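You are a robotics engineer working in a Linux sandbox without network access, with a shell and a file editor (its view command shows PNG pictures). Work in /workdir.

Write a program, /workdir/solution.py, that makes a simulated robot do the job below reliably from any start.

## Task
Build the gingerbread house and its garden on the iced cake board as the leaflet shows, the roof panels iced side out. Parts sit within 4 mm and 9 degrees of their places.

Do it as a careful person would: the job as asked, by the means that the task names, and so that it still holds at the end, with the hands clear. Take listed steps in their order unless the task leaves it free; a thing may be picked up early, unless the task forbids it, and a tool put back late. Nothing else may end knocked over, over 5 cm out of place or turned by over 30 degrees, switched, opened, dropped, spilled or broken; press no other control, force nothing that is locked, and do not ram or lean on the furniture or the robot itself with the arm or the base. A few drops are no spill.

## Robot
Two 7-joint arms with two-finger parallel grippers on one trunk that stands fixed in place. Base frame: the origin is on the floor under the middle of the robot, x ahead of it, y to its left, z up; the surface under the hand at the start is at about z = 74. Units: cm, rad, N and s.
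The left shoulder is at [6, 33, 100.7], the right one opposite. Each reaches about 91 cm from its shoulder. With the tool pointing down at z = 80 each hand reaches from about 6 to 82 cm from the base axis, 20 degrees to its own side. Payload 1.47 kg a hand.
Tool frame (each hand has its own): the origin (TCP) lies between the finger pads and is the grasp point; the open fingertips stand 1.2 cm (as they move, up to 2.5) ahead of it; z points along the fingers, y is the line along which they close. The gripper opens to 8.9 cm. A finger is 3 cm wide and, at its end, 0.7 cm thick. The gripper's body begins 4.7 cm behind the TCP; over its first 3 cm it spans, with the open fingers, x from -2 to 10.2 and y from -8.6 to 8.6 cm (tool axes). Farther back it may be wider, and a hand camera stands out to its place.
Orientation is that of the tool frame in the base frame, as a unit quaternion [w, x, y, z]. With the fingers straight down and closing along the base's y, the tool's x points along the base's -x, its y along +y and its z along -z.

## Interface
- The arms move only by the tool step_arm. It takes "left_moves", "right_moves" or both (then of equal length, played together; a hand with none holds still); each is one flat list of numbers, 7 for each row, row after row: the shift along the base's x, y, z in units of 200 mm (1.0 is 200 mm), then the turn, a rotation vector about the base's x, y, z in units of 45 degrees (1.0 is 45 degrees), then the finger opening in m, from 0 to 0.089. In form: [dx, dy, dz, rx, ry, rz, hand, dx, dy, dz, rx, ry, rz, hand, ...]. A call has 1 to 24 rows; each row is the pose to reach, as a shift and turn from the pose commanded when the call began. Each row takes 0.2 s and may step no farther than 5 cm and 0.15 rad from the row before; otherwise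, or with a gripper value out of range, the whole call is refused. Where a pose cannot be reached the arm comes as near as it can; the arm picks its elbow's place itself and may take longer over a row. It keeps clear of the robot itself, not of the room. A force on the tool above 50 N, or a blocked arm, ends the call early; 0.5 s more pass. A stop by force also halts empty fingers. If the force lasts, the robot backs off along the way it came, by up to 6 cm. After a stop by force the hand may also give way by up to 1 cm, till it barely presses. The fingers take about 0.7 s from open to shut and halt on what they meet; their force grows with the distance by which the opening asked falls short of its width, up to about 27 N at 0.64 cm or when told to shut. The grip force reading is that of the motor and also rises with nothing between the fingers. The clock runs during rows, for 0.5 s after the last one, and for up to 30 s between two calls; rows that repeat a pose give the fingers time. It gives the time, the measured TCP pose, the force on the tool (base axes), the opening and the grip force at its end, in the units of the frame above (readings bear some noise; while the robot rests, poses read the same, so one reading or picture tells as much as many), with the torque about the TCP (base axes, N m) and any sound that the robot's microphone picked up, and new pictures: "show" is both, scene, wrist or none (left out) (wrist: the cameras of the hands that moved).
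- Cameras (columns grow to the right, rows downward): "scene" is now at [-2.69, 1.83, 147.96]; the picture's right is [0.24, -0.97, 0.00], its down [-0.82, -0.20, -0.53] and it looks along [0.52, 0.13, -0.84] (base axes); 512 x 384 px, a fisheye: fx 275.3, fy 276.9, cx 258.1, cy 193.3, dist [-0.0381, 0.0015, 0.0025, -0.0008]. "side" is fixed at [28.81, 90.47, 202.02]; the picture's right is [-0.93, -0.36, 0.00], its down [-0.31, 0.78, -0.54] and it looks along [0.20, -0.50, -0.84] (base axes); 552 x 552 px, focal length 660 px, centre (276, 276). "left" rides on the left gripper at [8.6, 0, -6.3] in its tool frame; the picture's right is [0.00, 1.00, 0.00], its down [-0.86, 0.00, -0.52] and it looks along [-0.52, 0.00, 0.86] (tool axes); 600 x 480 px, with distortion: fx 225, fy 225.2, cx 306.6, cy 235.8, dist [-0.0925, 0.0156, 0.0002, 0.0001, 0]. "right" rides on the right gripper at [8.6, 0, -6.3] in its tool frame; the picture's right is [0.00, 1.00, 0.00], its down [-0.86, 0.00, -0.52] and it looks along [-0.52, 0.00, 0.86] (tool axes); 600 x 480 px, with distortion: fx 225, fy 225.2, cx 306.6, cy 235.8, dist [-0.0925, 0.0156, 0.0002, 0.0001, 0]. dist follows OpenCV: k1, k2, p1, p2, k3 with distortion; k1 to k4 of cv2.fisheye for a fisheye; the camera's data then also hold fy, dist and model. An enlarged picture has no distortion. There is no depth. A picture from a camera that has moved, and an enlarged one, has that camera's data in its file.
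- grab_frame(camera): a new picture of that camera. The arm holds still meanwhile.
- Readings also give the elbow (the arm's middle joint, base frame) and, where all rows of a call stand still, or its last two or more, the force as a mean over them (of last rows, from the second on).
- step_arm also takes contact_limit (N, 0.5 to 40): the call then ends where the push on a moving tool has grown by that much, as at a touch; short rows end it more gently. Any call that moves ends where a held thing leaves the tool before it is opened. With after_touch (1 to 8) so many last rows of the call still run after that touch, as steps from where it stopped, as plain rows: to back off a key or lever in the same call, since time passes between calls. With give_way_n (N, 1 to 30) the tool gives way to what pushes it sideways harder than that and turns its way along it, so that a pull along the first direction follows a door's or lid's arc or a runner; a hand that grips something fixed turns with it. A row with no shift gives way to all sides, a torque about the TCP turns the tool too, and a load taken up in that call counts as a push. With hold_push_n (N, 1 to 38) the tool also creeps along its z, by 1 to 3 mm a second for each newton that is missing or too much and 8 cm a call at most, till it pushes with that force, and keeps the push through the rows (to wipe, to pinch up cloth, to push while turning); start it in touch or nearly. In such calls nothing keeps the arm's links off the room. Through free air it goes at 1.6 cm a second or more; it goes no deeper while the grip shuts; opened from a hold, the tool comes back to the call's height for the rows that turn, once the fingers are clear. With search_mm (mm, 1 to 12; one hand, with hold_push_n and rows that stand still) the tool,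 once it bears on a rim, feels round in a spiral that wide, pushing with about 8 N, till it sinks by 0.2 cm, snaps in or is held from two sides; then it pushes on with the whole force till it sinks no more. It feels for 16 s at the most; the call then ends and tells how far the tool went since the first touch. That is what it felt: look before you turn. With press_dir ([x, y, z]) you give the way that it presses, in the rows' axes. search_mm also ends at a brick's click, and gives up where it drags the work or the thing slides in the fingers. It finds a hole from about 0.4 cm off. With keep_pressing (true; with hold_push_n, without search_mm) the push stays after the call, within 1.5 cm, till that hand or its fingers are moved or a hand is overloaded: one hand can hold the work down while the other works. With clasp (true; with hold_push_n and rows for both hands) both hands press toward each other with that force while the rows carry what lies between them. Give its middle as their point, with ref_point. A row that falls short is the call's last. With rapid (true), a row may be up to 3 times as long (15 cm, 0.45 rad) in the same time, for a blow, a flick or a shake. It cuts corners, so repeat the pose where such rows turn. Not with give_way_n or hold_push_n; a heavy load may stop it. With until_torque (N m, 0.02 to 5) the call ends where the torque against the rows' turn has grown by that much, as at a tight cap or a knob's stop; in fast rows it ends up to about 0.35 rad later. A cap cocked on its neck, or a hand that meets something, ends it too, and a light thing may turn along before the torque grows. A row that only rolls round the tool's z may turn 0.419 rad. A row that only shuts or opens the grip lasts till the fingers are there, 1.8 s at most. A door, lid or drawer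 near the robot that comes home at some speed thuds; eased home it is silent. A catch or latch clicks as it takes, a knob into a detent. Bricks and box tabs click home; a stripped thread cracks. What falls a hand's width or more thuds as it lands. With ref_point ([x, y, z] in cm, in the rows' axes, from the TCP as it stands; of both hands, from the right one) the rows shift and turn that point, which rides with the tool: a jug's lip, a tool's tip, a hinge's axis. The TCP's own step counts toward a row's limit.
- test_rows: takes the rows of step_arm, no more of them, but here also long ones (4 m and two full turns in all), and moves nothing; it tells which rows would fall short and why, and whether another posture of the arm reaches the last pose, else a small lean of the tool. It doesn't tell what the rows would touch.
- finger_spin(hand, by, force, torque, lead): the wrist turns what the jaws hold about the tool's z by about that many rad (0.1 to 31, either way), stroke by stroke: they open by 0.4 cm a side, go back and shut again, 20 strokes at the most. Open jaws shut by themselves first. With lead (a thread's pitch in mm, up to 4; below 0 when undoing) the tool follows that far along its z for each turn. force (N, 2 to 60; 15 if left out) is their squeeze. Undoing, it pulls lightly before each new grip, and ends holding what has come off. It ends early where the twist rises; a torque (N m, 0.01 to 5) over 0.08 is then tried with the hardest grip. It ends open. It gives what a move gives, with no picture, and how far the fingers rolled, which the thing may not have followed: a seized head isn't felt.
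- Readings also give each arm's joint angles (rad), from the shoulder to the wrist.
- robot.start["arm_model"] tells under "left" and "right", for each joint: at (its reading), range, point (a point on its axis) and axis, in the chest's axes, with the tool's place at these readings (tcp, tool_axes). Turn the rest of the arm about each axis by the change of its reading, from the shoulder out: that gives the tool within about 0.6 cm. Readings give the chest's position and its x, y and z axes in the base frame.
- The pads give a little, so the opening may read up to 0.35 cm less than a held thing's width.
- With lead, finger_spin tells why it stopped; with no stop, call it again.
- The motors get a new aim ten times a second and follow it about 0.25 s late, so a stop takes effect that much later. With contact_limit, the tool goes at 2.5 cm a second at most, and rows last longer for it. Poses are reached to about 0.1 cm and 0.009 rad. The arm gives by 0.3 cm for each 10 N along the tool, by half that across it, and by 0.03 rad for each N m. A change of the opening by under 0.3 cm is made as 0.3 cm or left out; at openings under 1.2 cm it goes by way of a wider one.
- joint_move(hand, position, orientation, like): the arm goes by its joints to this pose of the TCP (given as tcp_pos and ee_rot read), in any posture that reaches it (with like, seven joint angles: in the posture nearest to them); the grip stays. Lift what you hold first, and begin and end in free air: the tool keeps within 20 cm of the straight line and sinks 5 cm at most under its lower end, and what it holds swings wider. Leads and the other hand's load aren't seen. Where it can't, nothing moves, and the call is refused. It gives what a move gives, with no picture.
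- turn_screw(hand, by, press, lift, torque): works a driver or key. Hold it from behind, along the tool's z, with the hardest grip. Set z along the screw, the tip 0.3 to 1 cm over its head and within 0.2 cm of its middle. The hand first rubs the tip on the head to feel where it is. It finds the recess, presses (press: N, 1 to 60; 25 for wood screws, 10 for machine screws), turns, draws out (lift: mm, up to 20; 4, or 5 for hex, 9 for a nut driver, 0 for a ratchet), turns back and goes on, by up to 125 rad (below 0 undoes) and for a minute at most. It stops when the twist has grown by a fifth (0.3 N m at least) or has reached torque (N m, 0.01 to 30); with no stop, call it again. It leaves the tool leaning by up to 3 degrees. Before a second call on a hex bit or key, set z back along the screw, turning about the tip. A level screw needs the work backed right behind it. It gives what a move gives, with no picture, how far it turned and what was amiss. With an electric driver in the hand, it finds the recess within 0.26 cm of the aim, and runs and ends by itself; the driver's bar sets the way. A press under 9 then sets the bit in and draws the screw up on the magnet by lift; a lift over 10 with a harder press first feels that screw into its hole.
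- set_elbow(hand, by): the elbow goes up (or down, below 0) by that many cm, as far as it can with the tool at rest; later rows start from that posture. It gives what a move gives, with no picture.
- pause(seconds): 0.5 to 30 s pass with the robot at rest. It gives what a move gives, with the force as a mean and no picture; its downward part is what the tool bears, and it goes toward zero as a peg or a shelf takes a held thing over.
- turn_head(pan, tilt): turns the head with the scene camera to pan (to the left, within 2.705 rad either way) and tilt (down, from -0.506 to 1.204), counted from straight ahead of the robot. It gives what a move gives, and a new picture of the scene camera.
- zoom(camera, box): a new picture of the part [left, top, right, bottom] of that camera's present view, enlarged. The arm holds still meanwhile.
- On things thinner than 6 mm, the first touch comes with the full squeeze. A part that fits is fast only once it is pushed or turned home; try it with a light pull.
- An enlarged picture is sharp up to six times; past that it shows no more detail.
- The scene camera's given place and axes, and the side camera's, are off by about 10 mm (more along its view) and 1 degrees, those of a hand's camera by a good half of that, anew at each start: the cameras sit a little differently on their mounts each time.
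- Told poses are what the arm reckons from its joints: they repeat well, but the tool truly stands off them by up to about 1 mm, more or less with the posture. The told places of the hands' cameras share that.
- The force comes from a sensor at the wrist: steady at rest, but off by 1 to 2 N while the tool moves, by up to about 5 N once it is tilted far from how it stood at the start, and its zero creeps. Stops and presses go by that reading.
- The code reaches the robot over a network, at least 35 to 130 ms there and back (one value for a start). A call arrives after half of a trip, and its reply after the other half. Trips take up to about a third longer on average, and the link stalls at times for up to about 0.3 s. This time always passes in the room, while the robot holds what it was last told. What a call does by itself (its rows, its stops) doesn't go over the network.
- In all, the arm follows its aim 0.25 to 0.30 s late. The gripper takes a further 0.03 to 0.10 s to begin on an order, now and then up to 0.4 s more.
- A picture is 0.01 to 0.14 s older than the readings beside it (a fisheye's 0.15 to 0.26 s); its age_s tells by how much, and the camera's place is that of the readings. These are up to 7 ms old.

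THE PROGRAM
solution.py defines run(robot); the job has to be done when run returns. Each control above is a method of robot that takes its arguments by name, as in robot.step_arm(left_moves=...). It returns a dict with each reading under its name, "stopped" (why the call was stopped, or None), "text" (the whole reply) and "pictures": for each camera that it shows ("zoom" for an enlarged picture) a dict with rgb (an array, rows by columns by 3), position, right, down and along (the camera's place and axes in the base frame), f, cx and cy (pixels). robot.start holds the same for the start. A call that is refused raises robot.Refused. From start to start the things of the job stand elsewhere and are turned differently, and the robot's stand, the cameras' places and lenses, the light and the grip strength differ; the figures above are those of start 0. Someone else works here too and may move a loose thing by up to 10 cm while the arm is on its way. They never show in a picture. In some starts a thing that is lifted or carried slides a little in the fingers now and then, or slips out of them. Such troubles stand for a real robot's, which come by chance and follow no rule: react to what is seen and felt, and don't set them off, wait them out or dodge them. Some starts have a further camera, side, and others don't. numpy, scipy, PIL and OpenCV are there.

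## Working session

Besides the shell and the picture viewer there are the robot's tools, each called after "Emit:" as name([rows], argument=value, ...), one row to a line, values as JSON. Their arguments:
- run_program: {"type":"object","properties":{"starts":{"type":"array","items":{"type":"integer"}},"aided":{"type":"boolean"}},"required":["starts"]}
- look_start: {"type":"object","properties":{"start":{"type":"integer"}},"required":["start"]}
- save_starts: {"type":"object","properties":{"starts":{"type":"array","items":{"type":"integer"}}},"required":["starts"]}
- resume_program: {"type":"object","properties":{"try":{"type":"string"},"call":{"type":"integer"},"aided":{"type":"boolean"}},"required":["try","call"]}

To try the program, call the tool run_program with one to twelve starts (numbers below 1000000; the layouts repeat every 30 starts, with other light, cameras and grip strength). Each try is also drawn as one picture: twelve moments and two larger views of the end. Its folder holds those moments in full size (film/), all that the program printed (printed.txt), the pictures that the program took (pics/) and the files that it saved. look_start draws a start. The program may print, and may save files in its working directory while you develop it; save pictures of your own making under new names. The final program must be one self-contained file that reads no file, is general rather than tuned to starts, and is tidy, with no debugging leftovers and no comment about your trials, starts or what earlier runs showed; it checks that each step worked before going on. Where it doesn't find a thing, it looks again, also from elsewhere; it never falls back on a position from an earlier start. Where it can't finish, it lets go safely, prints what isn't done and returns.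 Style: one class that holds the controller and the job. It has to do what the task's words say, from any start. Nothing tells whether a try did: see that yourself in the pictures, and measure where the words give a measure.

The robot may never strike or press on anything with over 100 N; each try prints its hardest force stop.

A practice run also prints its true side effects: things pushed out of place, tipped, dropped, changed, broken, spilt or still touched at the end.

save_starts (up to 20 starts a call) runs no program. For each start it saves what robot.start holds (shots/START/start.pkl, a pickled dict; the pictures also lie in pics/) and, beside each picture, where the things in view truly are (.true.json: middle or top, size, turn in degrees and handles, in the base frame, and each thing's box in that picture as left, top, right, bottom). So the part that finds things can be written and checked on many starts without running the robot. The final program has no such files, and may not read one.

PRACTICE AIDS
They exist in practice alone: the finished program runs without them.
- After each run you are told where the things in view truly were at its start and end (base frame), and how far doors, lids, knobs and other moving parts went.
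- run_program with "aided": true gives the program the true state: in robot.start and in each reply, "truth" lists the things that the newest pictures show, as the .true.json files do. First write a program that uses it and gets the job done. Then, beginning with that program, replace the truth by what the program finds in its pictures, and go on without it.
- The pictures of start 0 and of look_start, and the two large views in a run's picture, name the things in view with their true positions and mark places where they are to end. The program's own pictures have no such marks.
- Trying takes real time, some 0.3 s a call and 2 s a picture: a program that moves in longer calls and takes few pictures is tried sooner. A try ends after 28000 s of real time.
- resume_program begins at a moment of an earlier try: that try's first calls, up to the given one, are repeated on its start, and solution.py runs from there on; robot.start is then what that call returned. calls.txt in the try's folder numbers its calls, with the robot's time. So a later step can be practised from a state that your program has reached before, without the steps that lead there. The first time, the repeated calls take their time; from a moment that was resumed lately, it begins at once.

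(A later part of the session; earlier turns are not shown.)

```bash
cd /workdir; cat src/c_vision.py src/e_move.py
```

```text
# ---------------------------------------------------------------- pictures

def chroma(logs):
    return logs - logs.mean(-1, keepdims=True)


def project(view, points):
    return points[..., :2] / np.maximum(points[..., 2:], 0.1) * view.f + view.centre


def sample(image, pixels, how=cv2.INTER_LINEAR):
    """The image's values at pixels of any shape."""
    flat = np.clip(pixels.reshape(-1, 2), -9, 9999).astype(np.float32)
    padded = np.vstack([flat, np.zeros((1024 - len(flat) % 1024, 2), np.float32)]).reshape(-1, 1024, 2)
    values = cv2.remap(image, padded, None, how, borderMode=cv2.BORDER_REPLICATE)
    return values.reshape(-1, *image.shape[2:])[:len(flat)].reshape(pixels.shape[:-1] + image.shape[2:])


def inside(view, pixels, border=0):
    return np.all((pixels >= border) & (pixels <= np.array(view.size) - 1 - border), axis=-1)


def render(view, bodies):
    """Inverse depth and the index of the nearest body, for (shape, pose in the camera) pairs."""
    near, owner = np.zeros(view.size[::-1]), np.full(view.size[::-1], -1, np.int16)
    for index, (shape, pose) in enumerate(bodies):
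        verts = apply(pose, shape.verts)
        pixels = project(view, verts)
        x0, y0 = np.clip(pixels.min(0), 0, view.size).astype(int)
        x1, y1 = np.clip(pixels.max(0) + 2, 0, view.size).astype(int)
        if verts[:, 2].max() < 1 or x1 <= x0 or y1 <= y0:
            continue
        normals = shape.normals @ pose[:3, :3].T
        middles = apply(pose, shape.middles)
        offsets = np.sum(normals * middles, axis=1)
        corners = np.rint((pixels - (x0, y0)) * 8).astype(np.int32)
        faces = np.full((y1 - y0, x1 - x0), -1, np.int32)
        order = np.argsort(-norm(middles, axis=1))
        for i in order[offsets[order] < -1e-6]:
            cv2.fillPoly(faces, [corners[shape.faces[i]]], int(i), shift=3)
        rows, columns = np.nonzero(faces >= 0)
        face, rows, columns = faces[rows, columns], rows + y0, columns + x0
        a, b, c = (normals / np.minimum(offsets, -1e-6)[:, None]).T
        depth = (a[face] * (columns - view.centre[0]) + b[face] * (rows - view.centre[1])) / view.f + c[face]
        depth = np.minimum(depth, 1 / max(verts[:, 2].min(), 0.1))
        wins = depth > near[rows, columns]
        near[rows[wins], columns[wins]] = depth[wins]
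        owner[rows[wins], columns[wins]] = index
    return near, owner


def outline_points(view, shape, pose, spacing=4.0):
    """Points of the shape on its outline as the camera sees it, and the outward way in the picture."""
    verts = apply(pose, shape.verts)
    facing = np.sum((shape.normals @ pose[:3, :3].T) * apply(pose, shape.middles), axis=1) < 0
    edges = shape.edges[facing[shape.edges[:, 2]] & ~facing[shape.edges[:, 3]], :2]
    edges = edges[verts[edges, 2].min(1) > 1]
    run = project(view, verts[edges[:, 1]]) - project(view, verts[edges[:, 0]])
    length = norm(run, axis=1)
    count = np.minimum(np.ceil(length / spacing - 0.25), 150).astype(int)
    k = np.repeat(np.arange(len(edges)), count)
    share = ((np.arange(len(k)) - np.repeat(np.cumsum(count) - count, count) + 0.5) / count[k])[:, None]
    points = shape.verts[edges[k, 0]] * (1 - share) + shape.verts[edges[k, 1]] * share
    return points, run[k, ::-1] / length[k, None] * (-1, 1)


def find_edges(view, pixels, outward, contrast, reach):
    """How far outward the given change of colour lies from each pixel, and how much of it is there."""
    steps = np.arange(-reach - 3.0, reach + 4)
    line = pixels[:, None] + steps[:, None] * outward[:, None]
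    across = (outward[:, ::-1] * (1, -1))[:, None]
    logs = sum(sample(view.logs, line + side * across) for side in (-1.2, 0, 1.2)) / 3
    profile = np.einsum("nsc,nc->ns", logs, contrast / np.sum(contrast ** 2, axis=1, keepdims=True))
    drop = (profile[:, :-4] + profile[:, 1:-3] - profile[:, 3:-1] - profile[:, 4:]) / 2
    offsets = steps[2:-2]
    merit = np.minimum(drop, 0.6 + 0.2 * drop) * (1 - 0.5 * (offsets / (reach + 1)) ** 2)
    peak = (drop[:, 1:-1] >= drop[:, :-2]) & (drop[:, 1:-1] >= drop[:, 2:])
    best = np.argmax(merit[:, 1:-1] * peak, axis=1) + 1
    rows = np.arange(len(pixels))
    before, at, after = (drop[rows, best + d] for d in (-1, 0, 1))
    fine = np.clip(0.5 * (before - after) / np.minimum(before - 2 * at + after, -1e-6), -0.5, 0.5)
    return offsets[best] + fine, at * peak[rows, best - 1]


def solve(residual, x, slack, scale, steps=4):
    """Least squares that discounts outliers. Each unknown is expected within its slack of 0."""
    for _ in range(steps):
        errors = residual(x)
        slopes = np.column_stack([(residual(x + 1e-4 * e) - errors) / 1e-4 for e in np.eye(len(x))])
        weighted = slopes.T / (1 + (errors / scale) ** 2) / (2 * scale) ** 2
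        x = x - np.linalg.solve(weighted @ slopes + np.diag(slack ** -2.0), weighted @ errors + x / slack ** 2)
    return x


def likeness(logs, names):
    """For each pixel, how much it looks like each of the named colours."""
    shares = []
    for name in names:
        wanted = COLOURS[name]
        spread = 0.06 + 0.25 * norm(chroma(wanted))
        misfit = (np.sum(chroma(logs - wanted) ** 2, axis=-1) / spread ** 2
                  + ((logs - wanted).mean(-1) / 0.45) ** 2)
        shares.append(np.exp(-misfit))
    return np.stack(shares, -1) / (sum(shares) + 0.02)[..., None]


# The plan of the table: a picture from far above, in which x runs along the rows.
CELL = 0.25
PLAN = Record(size=(480, 760), f=1e5 / CELL, centre=np.array([0.0, 380.0]))
FROM_ABOVE = frame(z=1e5 + TABLE, roll=180)


def on_plan(points):
    return points[..., :2] * (1, -1) / CELL + PLAN.centre


def plan_points(every=1):
    rows, columns = np.mgrid[:PLAN.size[1]:every, :PLAN.size[0]:every]
    return np.stack([columns * CELL, (PLAN.centre[1] - rows) * CELL, np.full(rows.shape, TABLE)], -1)


def disc(radius):
    """An element for growing and shrinking areas by a radius in pixels."""
    return cv2.getStructuringElement(cv2.MORPH_ELLIPSE, (2 * int(round(radius)) + 1,) * 2)

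    # ------------------------------------------------------------ what the arms can do

    @staticmethod
    def wrist(hand, pose):
        """The arm at one or many tool poses, with its elbow up.

        Of the tool, pitch counts from straight up, bend from the forearm, and skew out of the arm's plane.
        """
        x, y, axis, tcp = np.moveaxis(pose[..., :3, :], -1, 0)
        flange = tcp - 24.7 * axis
        outward = unit((flange - hand.shoulder) * (1, 1, 0))
        offset = unit(np.cross(np.cross(outward, (0, 0, 1)), axis))
        centre = flange - 7.6 * offset
        span = centre - hand.shoulder
        stretch, apart = norm(span, axis=-1), dot(span, outward)
        forearm = np.arctan2(apart, span[..., 2]) + np.arccos(np.clip((stretch ** 2 + 347) / (70.2 * stretch), -1, 1))
        pitch = np.degrees(np.arctan2(dot(axis, outward), axis[..., 2])) % 360
        return Record(flange=flange, centre=centre, outward=outward, stretch=stretch, apart=apart, pitch=pitch,
                      bend=pitch - np.degrees(forearm) - 12.75,
                      skew=abs(np.degrees(np.arcsin(np.cross(outward, axis)[..., 2]))),
                      twist=np.degrees(np.arctan2(-dot(offset, y), dot(offset, x))))

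    def strain(self, hand, pose):
        """How awkward a tool pose is for an arm; infinite where it is out of reach."""
        wrist = self.wrist(hand, pose)
        room = np.min([norm(wrist.flange[..., :2] - hand.shoulder[:2] * (1, across), axis=-1) for across in (0, -1)], axis=0)
        excess = [(wrist.stretch - 59) / 2.5, (27 - wrist.apart) / 5, (abs(wrist.twist) - 115) / 20,
                  (wrist.pitch - 205) / 20, (15 + wrist.skew / 2 - wrist.bend) / 15, (wrist.skew - 35) / 15,
                  (29 - room) / 4]
        reached = ((wrist.stretch < 64) & (wrist.apart > 17) & (abs(wrist.twist) < 162) & (wrist.pitch < 235)
                   & (wrist.bend > -25) & (wrist.skew < 10 + 1.6 * np.maximum(wrist.bend, 0)) & (room > 22))
        return np.where(reached, np.sum(np.maximum(excess, 0) ** 2, axis=0), np.inf)

    def arm_points(self, hand, pose):
        """Points under the wrist and the forearm. A skewed wrist is less well known, and gets more room."""
        wrist = self.wrist(hand, pose)
        back = 9 * unit(hand.shoulder + (0, 0, 14) - wrist.centre)
        centres = [wrist.flange + 5 * pose[:3, 2], wrist.flange, (wrist.flange + wrist.centre) / 2,
                   wrist.centre, wrist.centre + back, wrist.centre + 2 * back]
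        spread = grid(*[np.linspace(-0.7, 0.7, 5)] * 2)
        shell = np.column_stack([spread, -np.sqrt(1 - np.sum(spread ** 2, axis=1))])
        return (np.array(centres)[:, None] + (6.3 + wrist.skew / 15) * shell).reshape(-1, 3)

    def within_reach(self, hand, pose):
        """The pose, drawn in towards the shoulder as far as the arm needs."""
        while (wrist := self.wrist(hand, pose)).stretch > 63.5:
            pose = shifted(pose, -0.5 * wrist.outward)
        return pose

    def shaft(self, hand, pose, rise):
        """The way up from a pose. It bends towards the shoulder where the arm is at full stretch."""
        drift = norm((self.within_reach(hand, raised(pose, rise)) - pose)[:2, 3])
        return [self.within_reach(hand, raised(pose, step)) for step in np.linspace(0, rise, int(drift / 0.9) + 2)[1:]]

    def crowding(self, hand, pose, gap, relief, fingers=True):
        """How close the hand comes to other things; infinite where it would touch them, there or on its way down."""
        tips, body = (apply(pose, points) for points in hand_skin(gap))
        if (self.headroom(relief.tight, body) < 0.3 or self.headroom(relief.wide, self.arm_points(hand, pose)) < 0.5
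                or fingers and self.headroom(relief.tight, tips) < 0.05):
            return np.inf
        for above in self.shaft(hand, pose, 16):
            drift = (above - pose)[:3, 3] * (1, 1, 0)
            points = apply(shifted(above, 0.7 * unit(drift)), np.vstack(hand_skin(gap)))
            if drift.any() and self.headroom(relief.tight, points) < 1.5:
                return np.inf
        return (2 * np.clip(1.5 - self.headroom(relief.wide, body), 0, 1.5)
                + fingers * np.clip(-self.headroom(relief.wide, tips), 0, 1))

    # ------------------------------------------------------------ moving

    def play(self, hand, start, poses, **options):
        """Sends tool poses as rows, counted from start. Tells whether something stopped them."""
        for first in range(0, len(poses), 24):
            rows = [[*(pose[:3, 3] - start[:3, 3]) / 20, *six_of(pose @ inv(start))[3:] / 45, hand.gap / 100]
                    for pose in poses[first:first + 24]]
            self.state = self.robot.step_arm(**{f"{hand.name}_moves": np.ravel(rows).tolist()}, **options)
            self.check_load(hand)
            if self.state["stopped"]:
                return True
            start = poses[first:first + 24][-1]
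        return False

    def check_load(self, hand):
        """Makes sure that a held part is still between the fingers."""
        part = self.load(hand)
        if part is None:
            return
        slack = self.grip_force(hand) < 1 and self.opening(hand) < hand.gap + 0.07
        if "left the tool" in (self.state["stopped"] or "") or (slack if part.soft else self.opening(hand) < 0.3):
            self.lose(part)
            self.grip(hand, 3.0)
            raise Trouble(f"the {part.name} has slipped out of the fingers")

    def between(self, hand, start, goal, shares):
        """Poses from start to goal, turned the way round that the last joint allows."""
        swing = unit(np.cross(start[:3, 2], goal[:3, 2])) * angle_between(start[:3, 2], goal[:3, 2])
        wanted = self.wrist(hand, goal).twist - self.wrist(hand, start).twist
        spin = heading((inv(nudge(np.r_[0, 0, 0, swing]) @ start) @ goal)[:3, 0])
        if abs(spin) > 20:
            spin = wanted + wrap(spin - wanted)
        shift = goal[:3, 3] - start[:3, 3]
        poses = []
        for share in shares(norm(shift), np.hypot(norm(swing), spin)):
            pose = nudge(np.r_[0, 0, 0, share * swing]) @ start @ frame(yaw=share * spin)
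            pose[:3, 3] = start[:3, 3] + share * shift
            poses.append(pose)
        return poses

    def glide(self, hand, *goals, stride=4.0, rest=0, **options):
        """Moves straight from goal to goal, easing in and out. Tells whether something stopped it."""
        def eased(distance, turn):
            count = int(np.ceil(1.5 * max(distance / stride, turn / 7.2))) + (distance > 0.5)
            share = np.arange(1, count + 1) / max(count, 1)
            return share * share * (3 - 2 * share)

        start = self.tool(hand)
        poses = []
        for origin, goal in zip((start, *goals), goals):
            poses += self.between(hand, origin, goal, eased)
        return self.play(hand, start, poses + [goals[-1]] * rest, **options)

    def feel(self, hand, goal, limit, step):
        """Goes slowly to a pose, in pieces that each aim anew, till it meets a force. Tells whether it did."""
        def even(distance, turn):
            count = max(1, int(np.ceil(max(distance / step, turn / 2))))
            return np.arange(1, count + 1) / count

        line = self.between(hand, self.tool(hand), goal, even)
        for first in range(0, len(line), 16):
            start = self.tool(hand)
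            poses = self.between(hand, start, line[first:first + 16][-1], even)
            if self.play(hand, start, poses + poses[-1:], contact_limit=limit):
                return True
        return False

    def servo(self, hand, goal, within=0.05):
        """Brings the tool to a pose close by, as exactly as it reads."""
        for _ in range(3):
            self.glide(hand, goal, rest=2)
            miss = six_of(inv(goal) @ self.tool(hand))
            if norm(miss[:2]) < within and norm(miss[3:]) < 8 * within:
                break

    def lift(self, hand, height, **options):
        return self.glide(hand, self.within_reach(hand, raised(self.tool(hand), height)), **options)

    def grip(self, hand, gap):
        hand.gap = gap
        self.play(hand, np.eye(4), [np.eye(4)] * 2)
        return self.opening(hand)

    def fold(self, hand, pose):
        """Goes by the joints to a pose high over the table, with the elbow up and the wrist unwound."""
        wrist = self.wrist(hand, pose)
        like = np.radians([-hand.side * heading(wrist.outward), -10, 0, 125, 0, wrist.bend, -hand.side * wrist.twist])
        x, y, z, w = Rotation.from_matrix(pose[:3, :3]).as_quat()
        self.state = self.robot.joint_move(hand=hand.name, position=pose[:3, 3].tolist(), orientation=[w, x, y, z],
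                                           like=like.tolist())

    def travel(self, hand, goal, rest=0):
        """Takes the hand, with its load, over everything to a pose in free air."""
        if self.busy is not hand:
            self.withdraw()
            self.busy = hand
        relief = self.relief()
        part = self.load(hand)
        load = [apply(part.local, skin(shape)) for shape, _ in part.bodies] if part else []
        points = np.vstack(hand_skin(hand.gap))

        def clear(pose):
            sagged = [apply(raised(pose, -2.5), body) for body in load]
            return self.headroom(relief.wide, np.vstack([apply(pose, points), self.arm_points(hand, pose), *sagged])) > 1.5

        def even(distance, turn):
            return np.linspace(0, 1, int(max(distance / 2, turn / 10)) + 2)

        def lifted(pose, height):
            return self.shaft(hand, pose, max(0, height - pose[2, 3]))

        for _ in range(2):
            if abs(self.state[f"{hand.name}_joint angles"][2]) > 0.5:
                self.state = self.robot.set_elbow(hand=hand.name, by=15)
            start = self.tool(hand)
            for height in np.arange(min(start[2, 3], goal[2, 3]), 118, 2.0):
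                up, down = lifted(start, height), lifted(goal, height)[::-1]
                way = self.between(hand, up[-1], down[0], even)
                wrists = self.wrist(hand, np.array(way))
                if np.all(wrists.skew < 12 + 2 * np.maximum(wrists.bend, 0)) and all(map(clear, way)):
                    break
            if self.glide(hand, *up, *down, goal, stride=3.0 if load else 4.5, rest=rest):
                raise Trouble(f"the {hand.name} hand was stopped on its way")
            miss = six_of(inv(goal) @ self.tool(hand))
            if norm(miss[:3]) < 0.6 and norm(miss[3:]) < 3:
                return
            self.glide(hand, *lifted(self.tool(hand), 106))
            self.fold(hand, hand.rest)
        raise Trouble(f"the {hand.name} hand did not get where it should")

    def withdraw(self):
        """Takes the working hand back to its rest, out of the other one's way."""
        if self.busy is not None:
            self.travel(self.busy, self.busy.rest)
            self.busy = None
```

```bash
cd /workdir; cat src/f_see.py src/g_ready.py
```

```text
    # ------------------------------------------------------------ seeing

    def new_view(self, hand, picture):
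        told = frame(*picture["position"])
        axes = np.array([picture["right"], picture["down"], picture["along"]]).T
        told[:3, :3] = Rotation.from_matrix(axes).as_matrix()
        logs = np.log(cv2.GaussianBlur(picture["rgb"].astype(np.float32), (0, 0), 0.7) + 12)
        gripper = mesh(*sum(hand_solids(self.opening(hand)), []))
        return Record(hand=hand, told=told, camera=told, gripper=gripper, logs=logs,
                      size=logs.shape[1::-1], f=picture["f"], centre=np.array([picture["cx"], picture["cy"]]))

    def snap(self, hand, points=None):
        """A picture from a hand's camera: all that it sees, or enlarged round the given points."""
        lens = hand.lens
        size = np.array(lens["rgb"].shape[1::-1], float)
        low, high = np.zeros(2), size
        if points is not None:
            seen = apply(inv(self.tool(hand) @ CAMERA @ nudge(hand.mount)), points)
            rays = np.clip(seen[:, :2] / np.maximum(seen[:, 2:], 1.0), -1.5, 1.5)
            r2 = np.sum(rays ** 2, axis=1, keepdims=True)
            pixels = rays * (1 + lens["dist"][0] * r2 + lens["dist"][1] * r2 ** 2) * lens["f"] + (lens["cx"], lens["cy"])
            low, high = np.clip([pixels.min(0) - 8, pixels.max(0) + 8], 0, size)
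            span = size * np.clip(np.max((high - low) / size), 0.2, 1)
            low = np.clip((low + high - span) / 2, 0, size - span)
            high = low + span
        box = [int(edge) for edge in (*low, *high)]
        return self.new_view(hand, self.robot.zoom(camera=hand.name, box=box)["pictures"]["zoom"])

    def vantages(self, hand, point, distance, slants, sides):
        """The free tool poses that give a view of a point, the best first.

        The camera stands slanted from the upright towards one of the sides, which count from the shoulder's.
        """
        relief, here = self.relief(), self.tool(hand)
        bearings = heading(hand.shoulder - point) + np.array(sides)
        choices = list(itertools.product(bearings, slants, (0, 6, 12), range(0, 360, 30)))
        poses = np.array([frame(*point, bearing, slant) @ hand_pose(0, 0, distance + more, spin, -18)
                          for bearing, slant, more, spin in choices]) @ frame(*-CAMERA[:3, 3])
        costs = (self.strain(hand, poses) + np.array(choices) @ (0, 1 / 30, 1 / 3, 0)
                 + Rotation.from_matrix(here[:3, :3].T @ poses[:, :3, :3]).magnitude() / 3)
        for index in np.argsort(costs)[:np.sum(costs < 10)]:
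            sight = np.linspace(point, apply(poses[index], CAMERA[:3, 3]), 30)[5:]
            if (self.crowding(hand, raised(poses[index], -2), hand.gap, relief) == 0
                    and self.headroom(relief.exact, sight) > 0):
                yield poses[index]

    def all_round(self, hand, point, distance, slants, count, spin=0):
        """Some vantages that differ as much as the arm likes: in the camera's side, and with spin in its turn too."""
        poses = list(self.vantages(hand, point, distance, slants, range(0, 360, 45)))
        if not poses:
            return []
        poses = np.array(poses)
        ways = (poses @ CAMERA)[:, :3, 3] - point
        marks = np.hstack([2 * unit(ways), spin * poses[:, :3, 0]])
        costs = self.strain(hand, poses) / 2 + norm(ways, axis=1) / 30 + np.arange(len(poses)) / len(poses) / 5
        chosen = [0]
        while len(chosen) < count:
            chosen.append(np.argmax(norm(marks[:, None] - marks[chosen], axis=-1).min(1) - costs))
        return sorted(poses[np.unique(chosen)], key=lambda pose: self.wrist(hand, pose).twist)

    def circle(self, hand, point, radius, distance, slants, count):
        """Pictures of what lies round a point from several sides. Near the board they are tied to it."""
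        views, boards = [], []
        for pose in self.all_round(hand, point, distance, slants, count):
            views.append(self.look_from(hand, pose, point, radius))
            if self.carrier_at(point) is self.board and self.track(self.board, wide := self.snap(hand)):
                views[-1].camera = wide.camera
            boards.append(self.board.local)
        for view, board in zip(views, boards):
            view.camera = self.board.local @ inv(board) @ view.camera
        return views

    def look_from(self, hand, pose, point, radius):
        """A picture of what lies round a point, with the hand at a pose."""
        if pose is None:
            raise Trouble(f"the {hand.name} hand gets no view of a place")
        self.travel(hand, pose, rest=2)
        return self.snap(hand, point + radius * grid((-1, 1), (-1, 1), (0,)))

    def look_at(self, hand, point, radius, distance):
        """A picture of what lies round a point: from the shoulder's side, or else from any."""
        poses = (pose for sides in ([0], range(45, 360, 45))
                 for pose in self.vantages(hand, point, distance, (10, 25, 40, 55), sides))
        return self.look_from(hand, next(poses, None), point, radius)

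    @staticmethod
    def eye(view):
        """Takes the base frame to the camera's."""
        return inv(view.camera @ nudge(view.hand.mount))

    def draw(self, view):
        """The scene as it should look: a list of its bodies, inverse depths, and the body at each pixel."""
        eye = self.eye(view)
        bodies = [Record(thing=thing, shape=shape, colour=colour, pose=eye @ self.pose(thing, view))
                  for thing in self.known() for shape, colour in thing.bodies]
        bodies.append(Record(thing=None, shape=view.gripper, colour=None, pose=eye @ view.camera @ inv(CAMERA)))
        near, owner = render(view, [(body.shape, body.pose) for body in bodies])
        owner[cv2.dilate(np.uint8(owner == len(bodies) - 1), np.ones((7, 7))) > 0] = len(bodies) - 1
        return bodies, near, owner

    def edge_marks(self, view, thing, reach):
        """Where the outlines of a thing should show, and where the picture has them."""
        bodies, near, owner = self.draw(view)
        colours = chroma(np.array([COLOURS.get(body.colour, np.full(3, np.nan)) for body in bodies]
                                  + [COLOURS["table"]]))
        to_thing = inv(self.eye(view) @ self.pose(thing, view))
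        marks = [np.zeros((0, 9))]
        for index, body in enumerate(bodies[:-1]):
            rides = body.thing.on is thing and thing is not self.board
            if not (body.thing is thing or rides) or body.colour == "icing":
                continue
            points, outward = outline_points(view, body.shape, body.pose)
            points = apply(body.pose, points)
            pixels = project(view, points)
            within, beyond, farther = (sample(owner, pixels + d * outward, cv2.INTER_NEAREST) for d in (-1.5, 2, 3.5))
            contrast = colours[index] - colours[beyond]
            depth = 1 / np.maximum(sample(near, pixels - 1.5 * outward, cv2.INTER_NEAREST), 1e-6)
            shows = (inside(view, pixels, 5) & (within == index) & (beyond == farther)
                     & (depth > points[:, 2] - 1.5) & (norm(contrast, axis=1) > 0.1))
            if shows.any():
                points, outward, pixels = points[shows], outward[shows], pixels[shows]
                scale = view.f / np.median(points[:, 2])
                offset, strength = find_edges(view, pixels, outward, contrast[shows], int(max(2, reach * scale)))
                marks.append(np.column_stack([apply(to_thing, points), outward, pixels + offset[:, None] * outward,
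                                              strength, np.full(len(points), scale)]))
        marks = np.vstack(marks)
        return Record(view=view, points=marks[:, :3], outward=marks[:, 3:5], found=marks[:, 5:7],
                      clear=marks[:, 7] > 0.3, scale=marks[:, 8])

    def fit(self, thing, views, slack, reach):
        """Moves a thing till its outlines lie on the pictures' edges; gives the share that does.

        slack is how far it may move along and about its own axes, reach how far off an edge is looked for.
        """
        carrier, start = self.pose(thing) @ inv(thing.local), thing.local
        slack = np.r_[0.5, slack] + 1e-4
        x = np.zeros(len(slack))

        def misses(x, marks):
            pixels = project(marks.view, apply(self.eye(marks.view) @ carrier @ start @ nudge(x[1:]), marks.points))
            return dot(pixels - marks.found, marks.outward) + x[0]

        while True:
            sets = [self.edge_marks(view, thing, reach) for view in views]
            scales = np.concatenate([marks.scale for marks in sets])
            if len(scales) < 12:
                return 0.0
            x = solve(lambda x: np.concatenate([misses(x, marks)[marks.clear] for marks in sets]),
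                      x, slack, max(0.6, 0.2 * reach * np.median(scales)))
            thing.local = start @ nudge(x[1:])
            if reach < 0.13:
                break
            reach *= 0.6
        errors = np.concatenate([np.where(marks.clear, np.abs(misses(x, marks)), np.inf) for marks in sets])
        return np.mean(errors < np.maximum(1.0, 0.05 * scales))

    def fit_plate(self, plate, view, reach):
        """Fits a plate that lies on the table. What it seems off in height and tilt is put down to the view."""
        view.camera = view.told
        support = self.fit(plate, [view], (2, 2, 0.5 * reach, 0.5 * reach, 0.5 * reach, 5), reach)
        fitted, plate.local = plate.local, level(plate.local, TABLE)
        view.camera = plate.local @ inv(fitted) @ view.told
        return support

    # ------------------------------------------------------------ searching

    def overview(self, hand, x, y):
        """A wide picture from high above a point of the table, never twice from quite the same place."""
        x, y = (x, y) + self.chance.uniform(-2, 2, 2)
        outward = np.array([x, y]) - hand.shoulder[:2]
        lean = np.interp(norm(outward), (45, 65), (-5, -25))
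        self.travel(hand, self.within_reach(hand, hand_pose(x, y, 103, 180 + heading(outward), lean)), rest=1)
        view = self.snap(hand)
        self.take_tint(view)
        return view

    def take_tint(self, view):
        """The table's colour in this camera: that of the bluer half of what lies in the work area."""
        pixels = project(view, apply(self.eye(view), grid(np.arange(30, 85), np.arange(-38, 60), (TABLE,))))
        logs = sample(view.logs, pixels[inside(view, pixels) & (pixels[:, 1] < view.centre[1] + 0.2 * view.f)])
        blueness = logs[:, 2] - logs[:, 0]
        view.hand.tint = np.median(logs[blueness > np.percentile(blueness, 80) - 0.06], axis=0)
        view.tint = view.hand.tint

    def spread_out(self, view, image, points):
        """An image laid on points of the room; nan where the camera does not see them."""
        seen = apply(self.eye(view), points)
        pixels = project(view, seen)
        if not hasattr(view, "fingers"):
            _, owner = render(view, [(view.gripper, self.eye(view) @ view.camera @ inv(CAMERA))])
            view.fingers = cv2.dilate(np.uint8(owner == 0), disc(12))
        shows = inside(view, pixels) & (seen[..., 2] > 5) & (sample(view.fingers, pixels, cv2.INTER_NEAREST) == 0)
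        return np.where(shows, sample(image, pixels), np.nan)

    def landmarks(self, plate):
        """Groups of points by which a plate is known, each with its colour."""
        half = plate.bodies[0][0].verts.max(0)
        flat = grid(*(np.arange(-h - 1.25, h + 1.5, 0.5) for h in half[:2]))
        out = np.max(np.abs(flat) - half[:2], axis=1)
        groups = [("table", np.insert(flat[out > 0.5], 2, 0, axis=1)),
                  (plate.bodies[0][1], np.insert(flat[(out < -0.5) & (out > -2)], 2, half[2], axis=1))]
        if plate is self.board:
            rails = skin(plate.bodies[1][0])
            apart = np.array([norm(rails[:, :2] - point, axis=1).min() for point in flat])
            groups += [("table", rails), ("icing", np.insert(flat[(out < -2) & (apart > 1)], 2, half[2], axis=1))]
        for colour in ("brown", "green"):
            points = [apply(part.local, skin(shape)) for part in self.parts if part.on is plate
                      for shape, its in part.bodies if its == colour]
            if points:
                points = np.vstack(points)
                groups.append((colour, points[points[:, 2] > half[2] + 1.2]))
        pick = np.random.default_rng(0)
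        return [(colour, points[pick.permutation(len(points))[:110]]) for colour, points in groups]

    def search_plate(self, plate, views):
        """Finds a plate anywhere in wide pictures. Gives the share of its outlines that fit."""
        names = ["table", "icing", "rack", "brown", "green"]
        looks = [likeness(view.logs - view.tint, names) for view in views]
        floor = plan_points(2)

        @functools.cache
        def layer(colour, height):
            stack = np.array([self.spread_out(view, look[..., names.index(colour)].copy(), floor + (0, 0, height))
                              for view, look in zip(views, looks)])
            mean = (np.nansum(stack, axis=0) + 0.03) / (np.sum(np.isfinite(stack), axis=0) + 0.1)
            return np.pad(np.float32(mean), 50)

        groups, peaks = self.landmarks(plate), []
        rows, columns = floor.shape[:2]
        for yaw in range(0, 360, 4):
            score = np.zeros((rows // 2, columns // 2), np.float32)
            for colour, points in groups:
                total = np.zeros_like(score)
                for x, y, z in apply(frame(yaw=yaw), points):
                    row, column = 50 - round(2 * y), 50 + round(2 * x)
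                    total += layer(colour, 1.5 * round(z / 1.5))[row:row + rows:2, column:column + columns:2]
                score += total / len(points)
            row, column = np.unravel_index(np.argmax(score), score.shape)
            peaks.append((score[row, column], frame(*floor[2 * row, 2 * column], yaw)))
        best = max(peaks, key=lambda peak: peak[0])[1]
        turned = max((peak for peak in peaks if peak[1][:3, 0] @ best[:3, 0] < 0), key=lambda peak: peak[0])[1]
        results = []
        for guess in (best, turned):
            plate.local = guess
            view = max(views, key=lambda view: len(self.edge_marks(view, plate, 0.1).points))
            results.append((self.fit_plate(plate, view, 2.0), plate.local))
        support, plate.local = max(results, key=lambda result: result[0])
        return support

    def map_table(self, views):
        """Marks on the plan where the table is, and where the leaflet or a wall may stand."""
        floor = plan_points()
        blueness = np.fmax.reduce([self.spread_out(view, (view.logs - view.tint) @ np.float32([-1, 0, 1]), floor)
                                   for view in views])
        bare = cv2.morphologyEx(np.uint8(blueness > -0.18), cv2.MORPH_OPEN, disc(4))
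        _, labels, stats, _ = cv2.connectedComponentsWithStats(bare)
        sure = np.uint8((labels == 1 + np.argmax(stats[1:, cv2.CC_STAT_AREA])) & (blueness > -0.1))
        hull = cv2.convexHull(cv2.findNonZero(cv2.morphologyEx(sure, cv2.MORPH_OPEN, disc(2.5 / CELL))))
        self.table, self.barred = cv2.fillConvexPoly(np.zeros_like(sure), hull, 1) > 0, None
        covered = cv2.dilate(np.uint8(self.relief().exact > TABLE + 0.2), disc(3 / CELL))
        unknown = cv2.morphologyEx(np.uint8((bare == 0) & (covered == 0)), cv2.MORPH_OPEN, disc(3 / CELL))
        low, high = floor[self.table].min(0) - 13, floor[self.table].max(0) + 13
        beyond = np.any((floor < low) | (floor > high), axis=-1) & (floor[..., 0] > 25)
        self.barred = (unknown > 0) & (floor[..., 0] > 82) & self.table | beyond

    @staticmethod
    def coloured(view, colour):
        """The pixels that have a colour. Warm light turns the hue of green and purple more than that of the rest."""
        tones, wanted = chroma(view.logs - view.hand.tint), chroma(COLOURS[colour])
        strength = tones @ np.float32(unit(wanted))
        purity = 0.9 if colour in ("green", "purple") else 0.975
        return (strength > 0.45 * norm(wanted)) & (strength > purity * norm(tones, axis=-1))

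    def coverage(self, part, views):
        """The share of the pixels where a part should show that have its colour."""
        found = wanted = 20
        for view in views:
            bodies, _, owner = self.draw(view)
            mine = owner == next(index for index, body in enumerate(bodies) if body.thing is part)
            found, wanted = found + np.sum(self.coloured(view, part.bodies[0][1]) & mine), wanted + np.sum(mine)
        return found / wanted

    def stains(self, view, part):
        """The pixels of a part's colour, those of them that nothing known explains, and the known inverse depths."""
        colour = part.bodies[0][1]
        bodies, near, owner = self.draw(view)
        similar = [None] + [name for name, logs in COLOURS.items() if name not in ("icing", "rack")
                            and unit(chroma(logs)) @ unit(chroma(COLOURS[colour])) > (0.9 if part.soft else 0.92)]
        alike = [index for index, body in enumerate(bodies) if body.thing is not part and body.colour in similar]
        eye = inv(self.eye(view))
        brush = disc(min(0.45 * view.f / (eye[2, 3] - TABLE), 12))
        every = np.uint8(self.coloured(view, colour))
        if not part.soft:
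            every = cv2.morphologyEx(every, cv2.MORPH_CLOSE, brush)
        return every, every & (cv2.dilate(np.uint8(np.isin(owner, alike)), brush) == 0), near

    def blobs(self, view, part):
        """Where unexplained patches of a part's colour and size lie on the table, the likeliest first."""
        eye = inv(self.eye(view))
        _, _, stats, middles = cv2.connectedComponentsWithStats(self.stains(view, part)[1])
        found = []
        for pixels, middle in zip(stats[1:, cv2.CC_STAT_AREA], middles[1:]):
            ray = np.r_[(middle - view.centre) / view.f, 1]
            way, floor = eye[:3, :3] @ ray, TABLE
            for _ in range(2):
                depth = (floor + 0.8 - eye[2, 3]) / min(way[2], -1e-3)
                point = eye[:3, 3] + depth * way
                floor = self.floor_at(point)
            area = pixels * (depth / view.f) ** 2 / norm(ray)
            if (pixels > 10 and 1.0 < area < 2 * part.area
                    and sample(np.uint8(self.table & ~self.barred), on_plan(point[None]), cv2.INTER_NEAREST)[0]):
                found.append((abs(area - part.area), point))
        return [point for _, point in sorted(found, key=lambda entry: entry[0])]

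    # ------------------------------------------------------------ getting ready

    def calibrate(self, hand):
        """Finds how the camera sits on its hand, from views of the board with the hand turned about."""
        point, sightings, worst = apply(self.board.local, (0, 0, ICING)), [], np.inf
        for pose in self.all_round(hand, point, 20, (5, 25, 40, 50), 5, spin=1):
            view = self.look_from(hand, pose, point, 15)
            if self.track(self.board, view):
                sightings.append((view.told, self.eye(view) @ self.board.local))
                worst = self.reconcile(hand, sightings)
        if len(sightings) < 3 or worst > 8:
            raise Trouble(f"the {hand.name} camera's views of the board do not agree")

    def reconcile(self, hand, sightings):
        """Fits the camera's mount and the board's place to pairs of a told camera pose and the board as seen.

        Gives the worst miss, in units of what the arm is usually off.
        """
        def misses(x):
            board = self.board.local @ frame(*x[6:8], yaw=x[8])
            return np.concatenate([x[:6] / 0.6, *(six_of(inv(board) @ told @ nudge(x[:6]) @ seen) / np.repeat([0.05, 0.15], 3)
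                                                  for told, seen in sightings)])

        best = least_squares(misses, np.r_[hand.mount, 0, 0, 0])
        hand.mount, self.board.local = best.x[:6], self.board.local @ frame(*best.x[6:8], yaw=best.x[8])
        return np.abs(best.fun).max()

    def track(self, plate, view):
        """Fits a plate to a new picture, and searches the picture if it is not where it was."""
        before, results = plate.local, []
        view.tint = view.hand.tint
        for reach in (0.6, 2.0, None):
            plate.local = before
            support = self.fit_plate(plate, view, reach) if reach else self.search_plate(plate, [view])
            if support > (0.7 if plate is self.board else 0.5):
                return True
            results.append((support, plate.local, view.camera))
        _, plate.local, view.camera = best = max([(0.5, before, view.told), *results], key=lambda result: result[0])
        return best[0] > 0.5

    def inspect(self, plate, hand):
        """Looks a plate up, from farther off if it is not where it was."""
        for distance, radius in ((24, 17), (34, 34)):
            if self.track(plate, self.look_at(hand, raised(plate.local, 2)[:3, 3], radius, distance)):
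                return
        raise Trouble(f"the {plate.name} is not to be seen")

    def confirm(self, plate, hand):
        """A picture from where the hand is, which must show the plate about where it was."""
        before, view = plate.local, self.snap(hand)
        if not self.track(plate, view):
            self.inspect(plate, hand)
        elif np.abs(apply(inv(before) @ plate.local, plate.bodies[0][0].verts) - plate.bodies[0][0].verts).max() < 1.5:
            return view
        raise Trouble(f"the {plate.name} has moved")

    def survey(self):
        """Finds the table, the board, the racks and the gumdrops."""
        for hand in self.hands:
            self.fold(hand, hand.rest)
        views = [self.overview(hand, x, y) for hand, spots in ((self.right, ((45, -20), (66, -18))),
                                                               (self.left, ((45, 28), (66, 24)))) for x, y in spots]
        for plate in self.plates:
            if self.search_plate(plate, views) < 0.35:
                raise Trouble(f"the {plate.name} is not to be found")
        self.map_table(views)
        for rack in self.plates[1:]:
            self.calibrate(rack.hand)
            self.inspect(rack, rack.hand)
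        self.map_table(views)
        for gumdrop in (part for part in self.parts if part.soft):
            seen = [point for view in views for point in self.blobs(view, gumdrop)]
            if seen:
                point = max(seen, key=lambda point: sum(norm(point - other) < 2 for other in seen))
                self.attach(gumdrop, self.carrier_at(point), self.rest_poses(point)[0][0])
            else:
                self.find(gumdrop)
```

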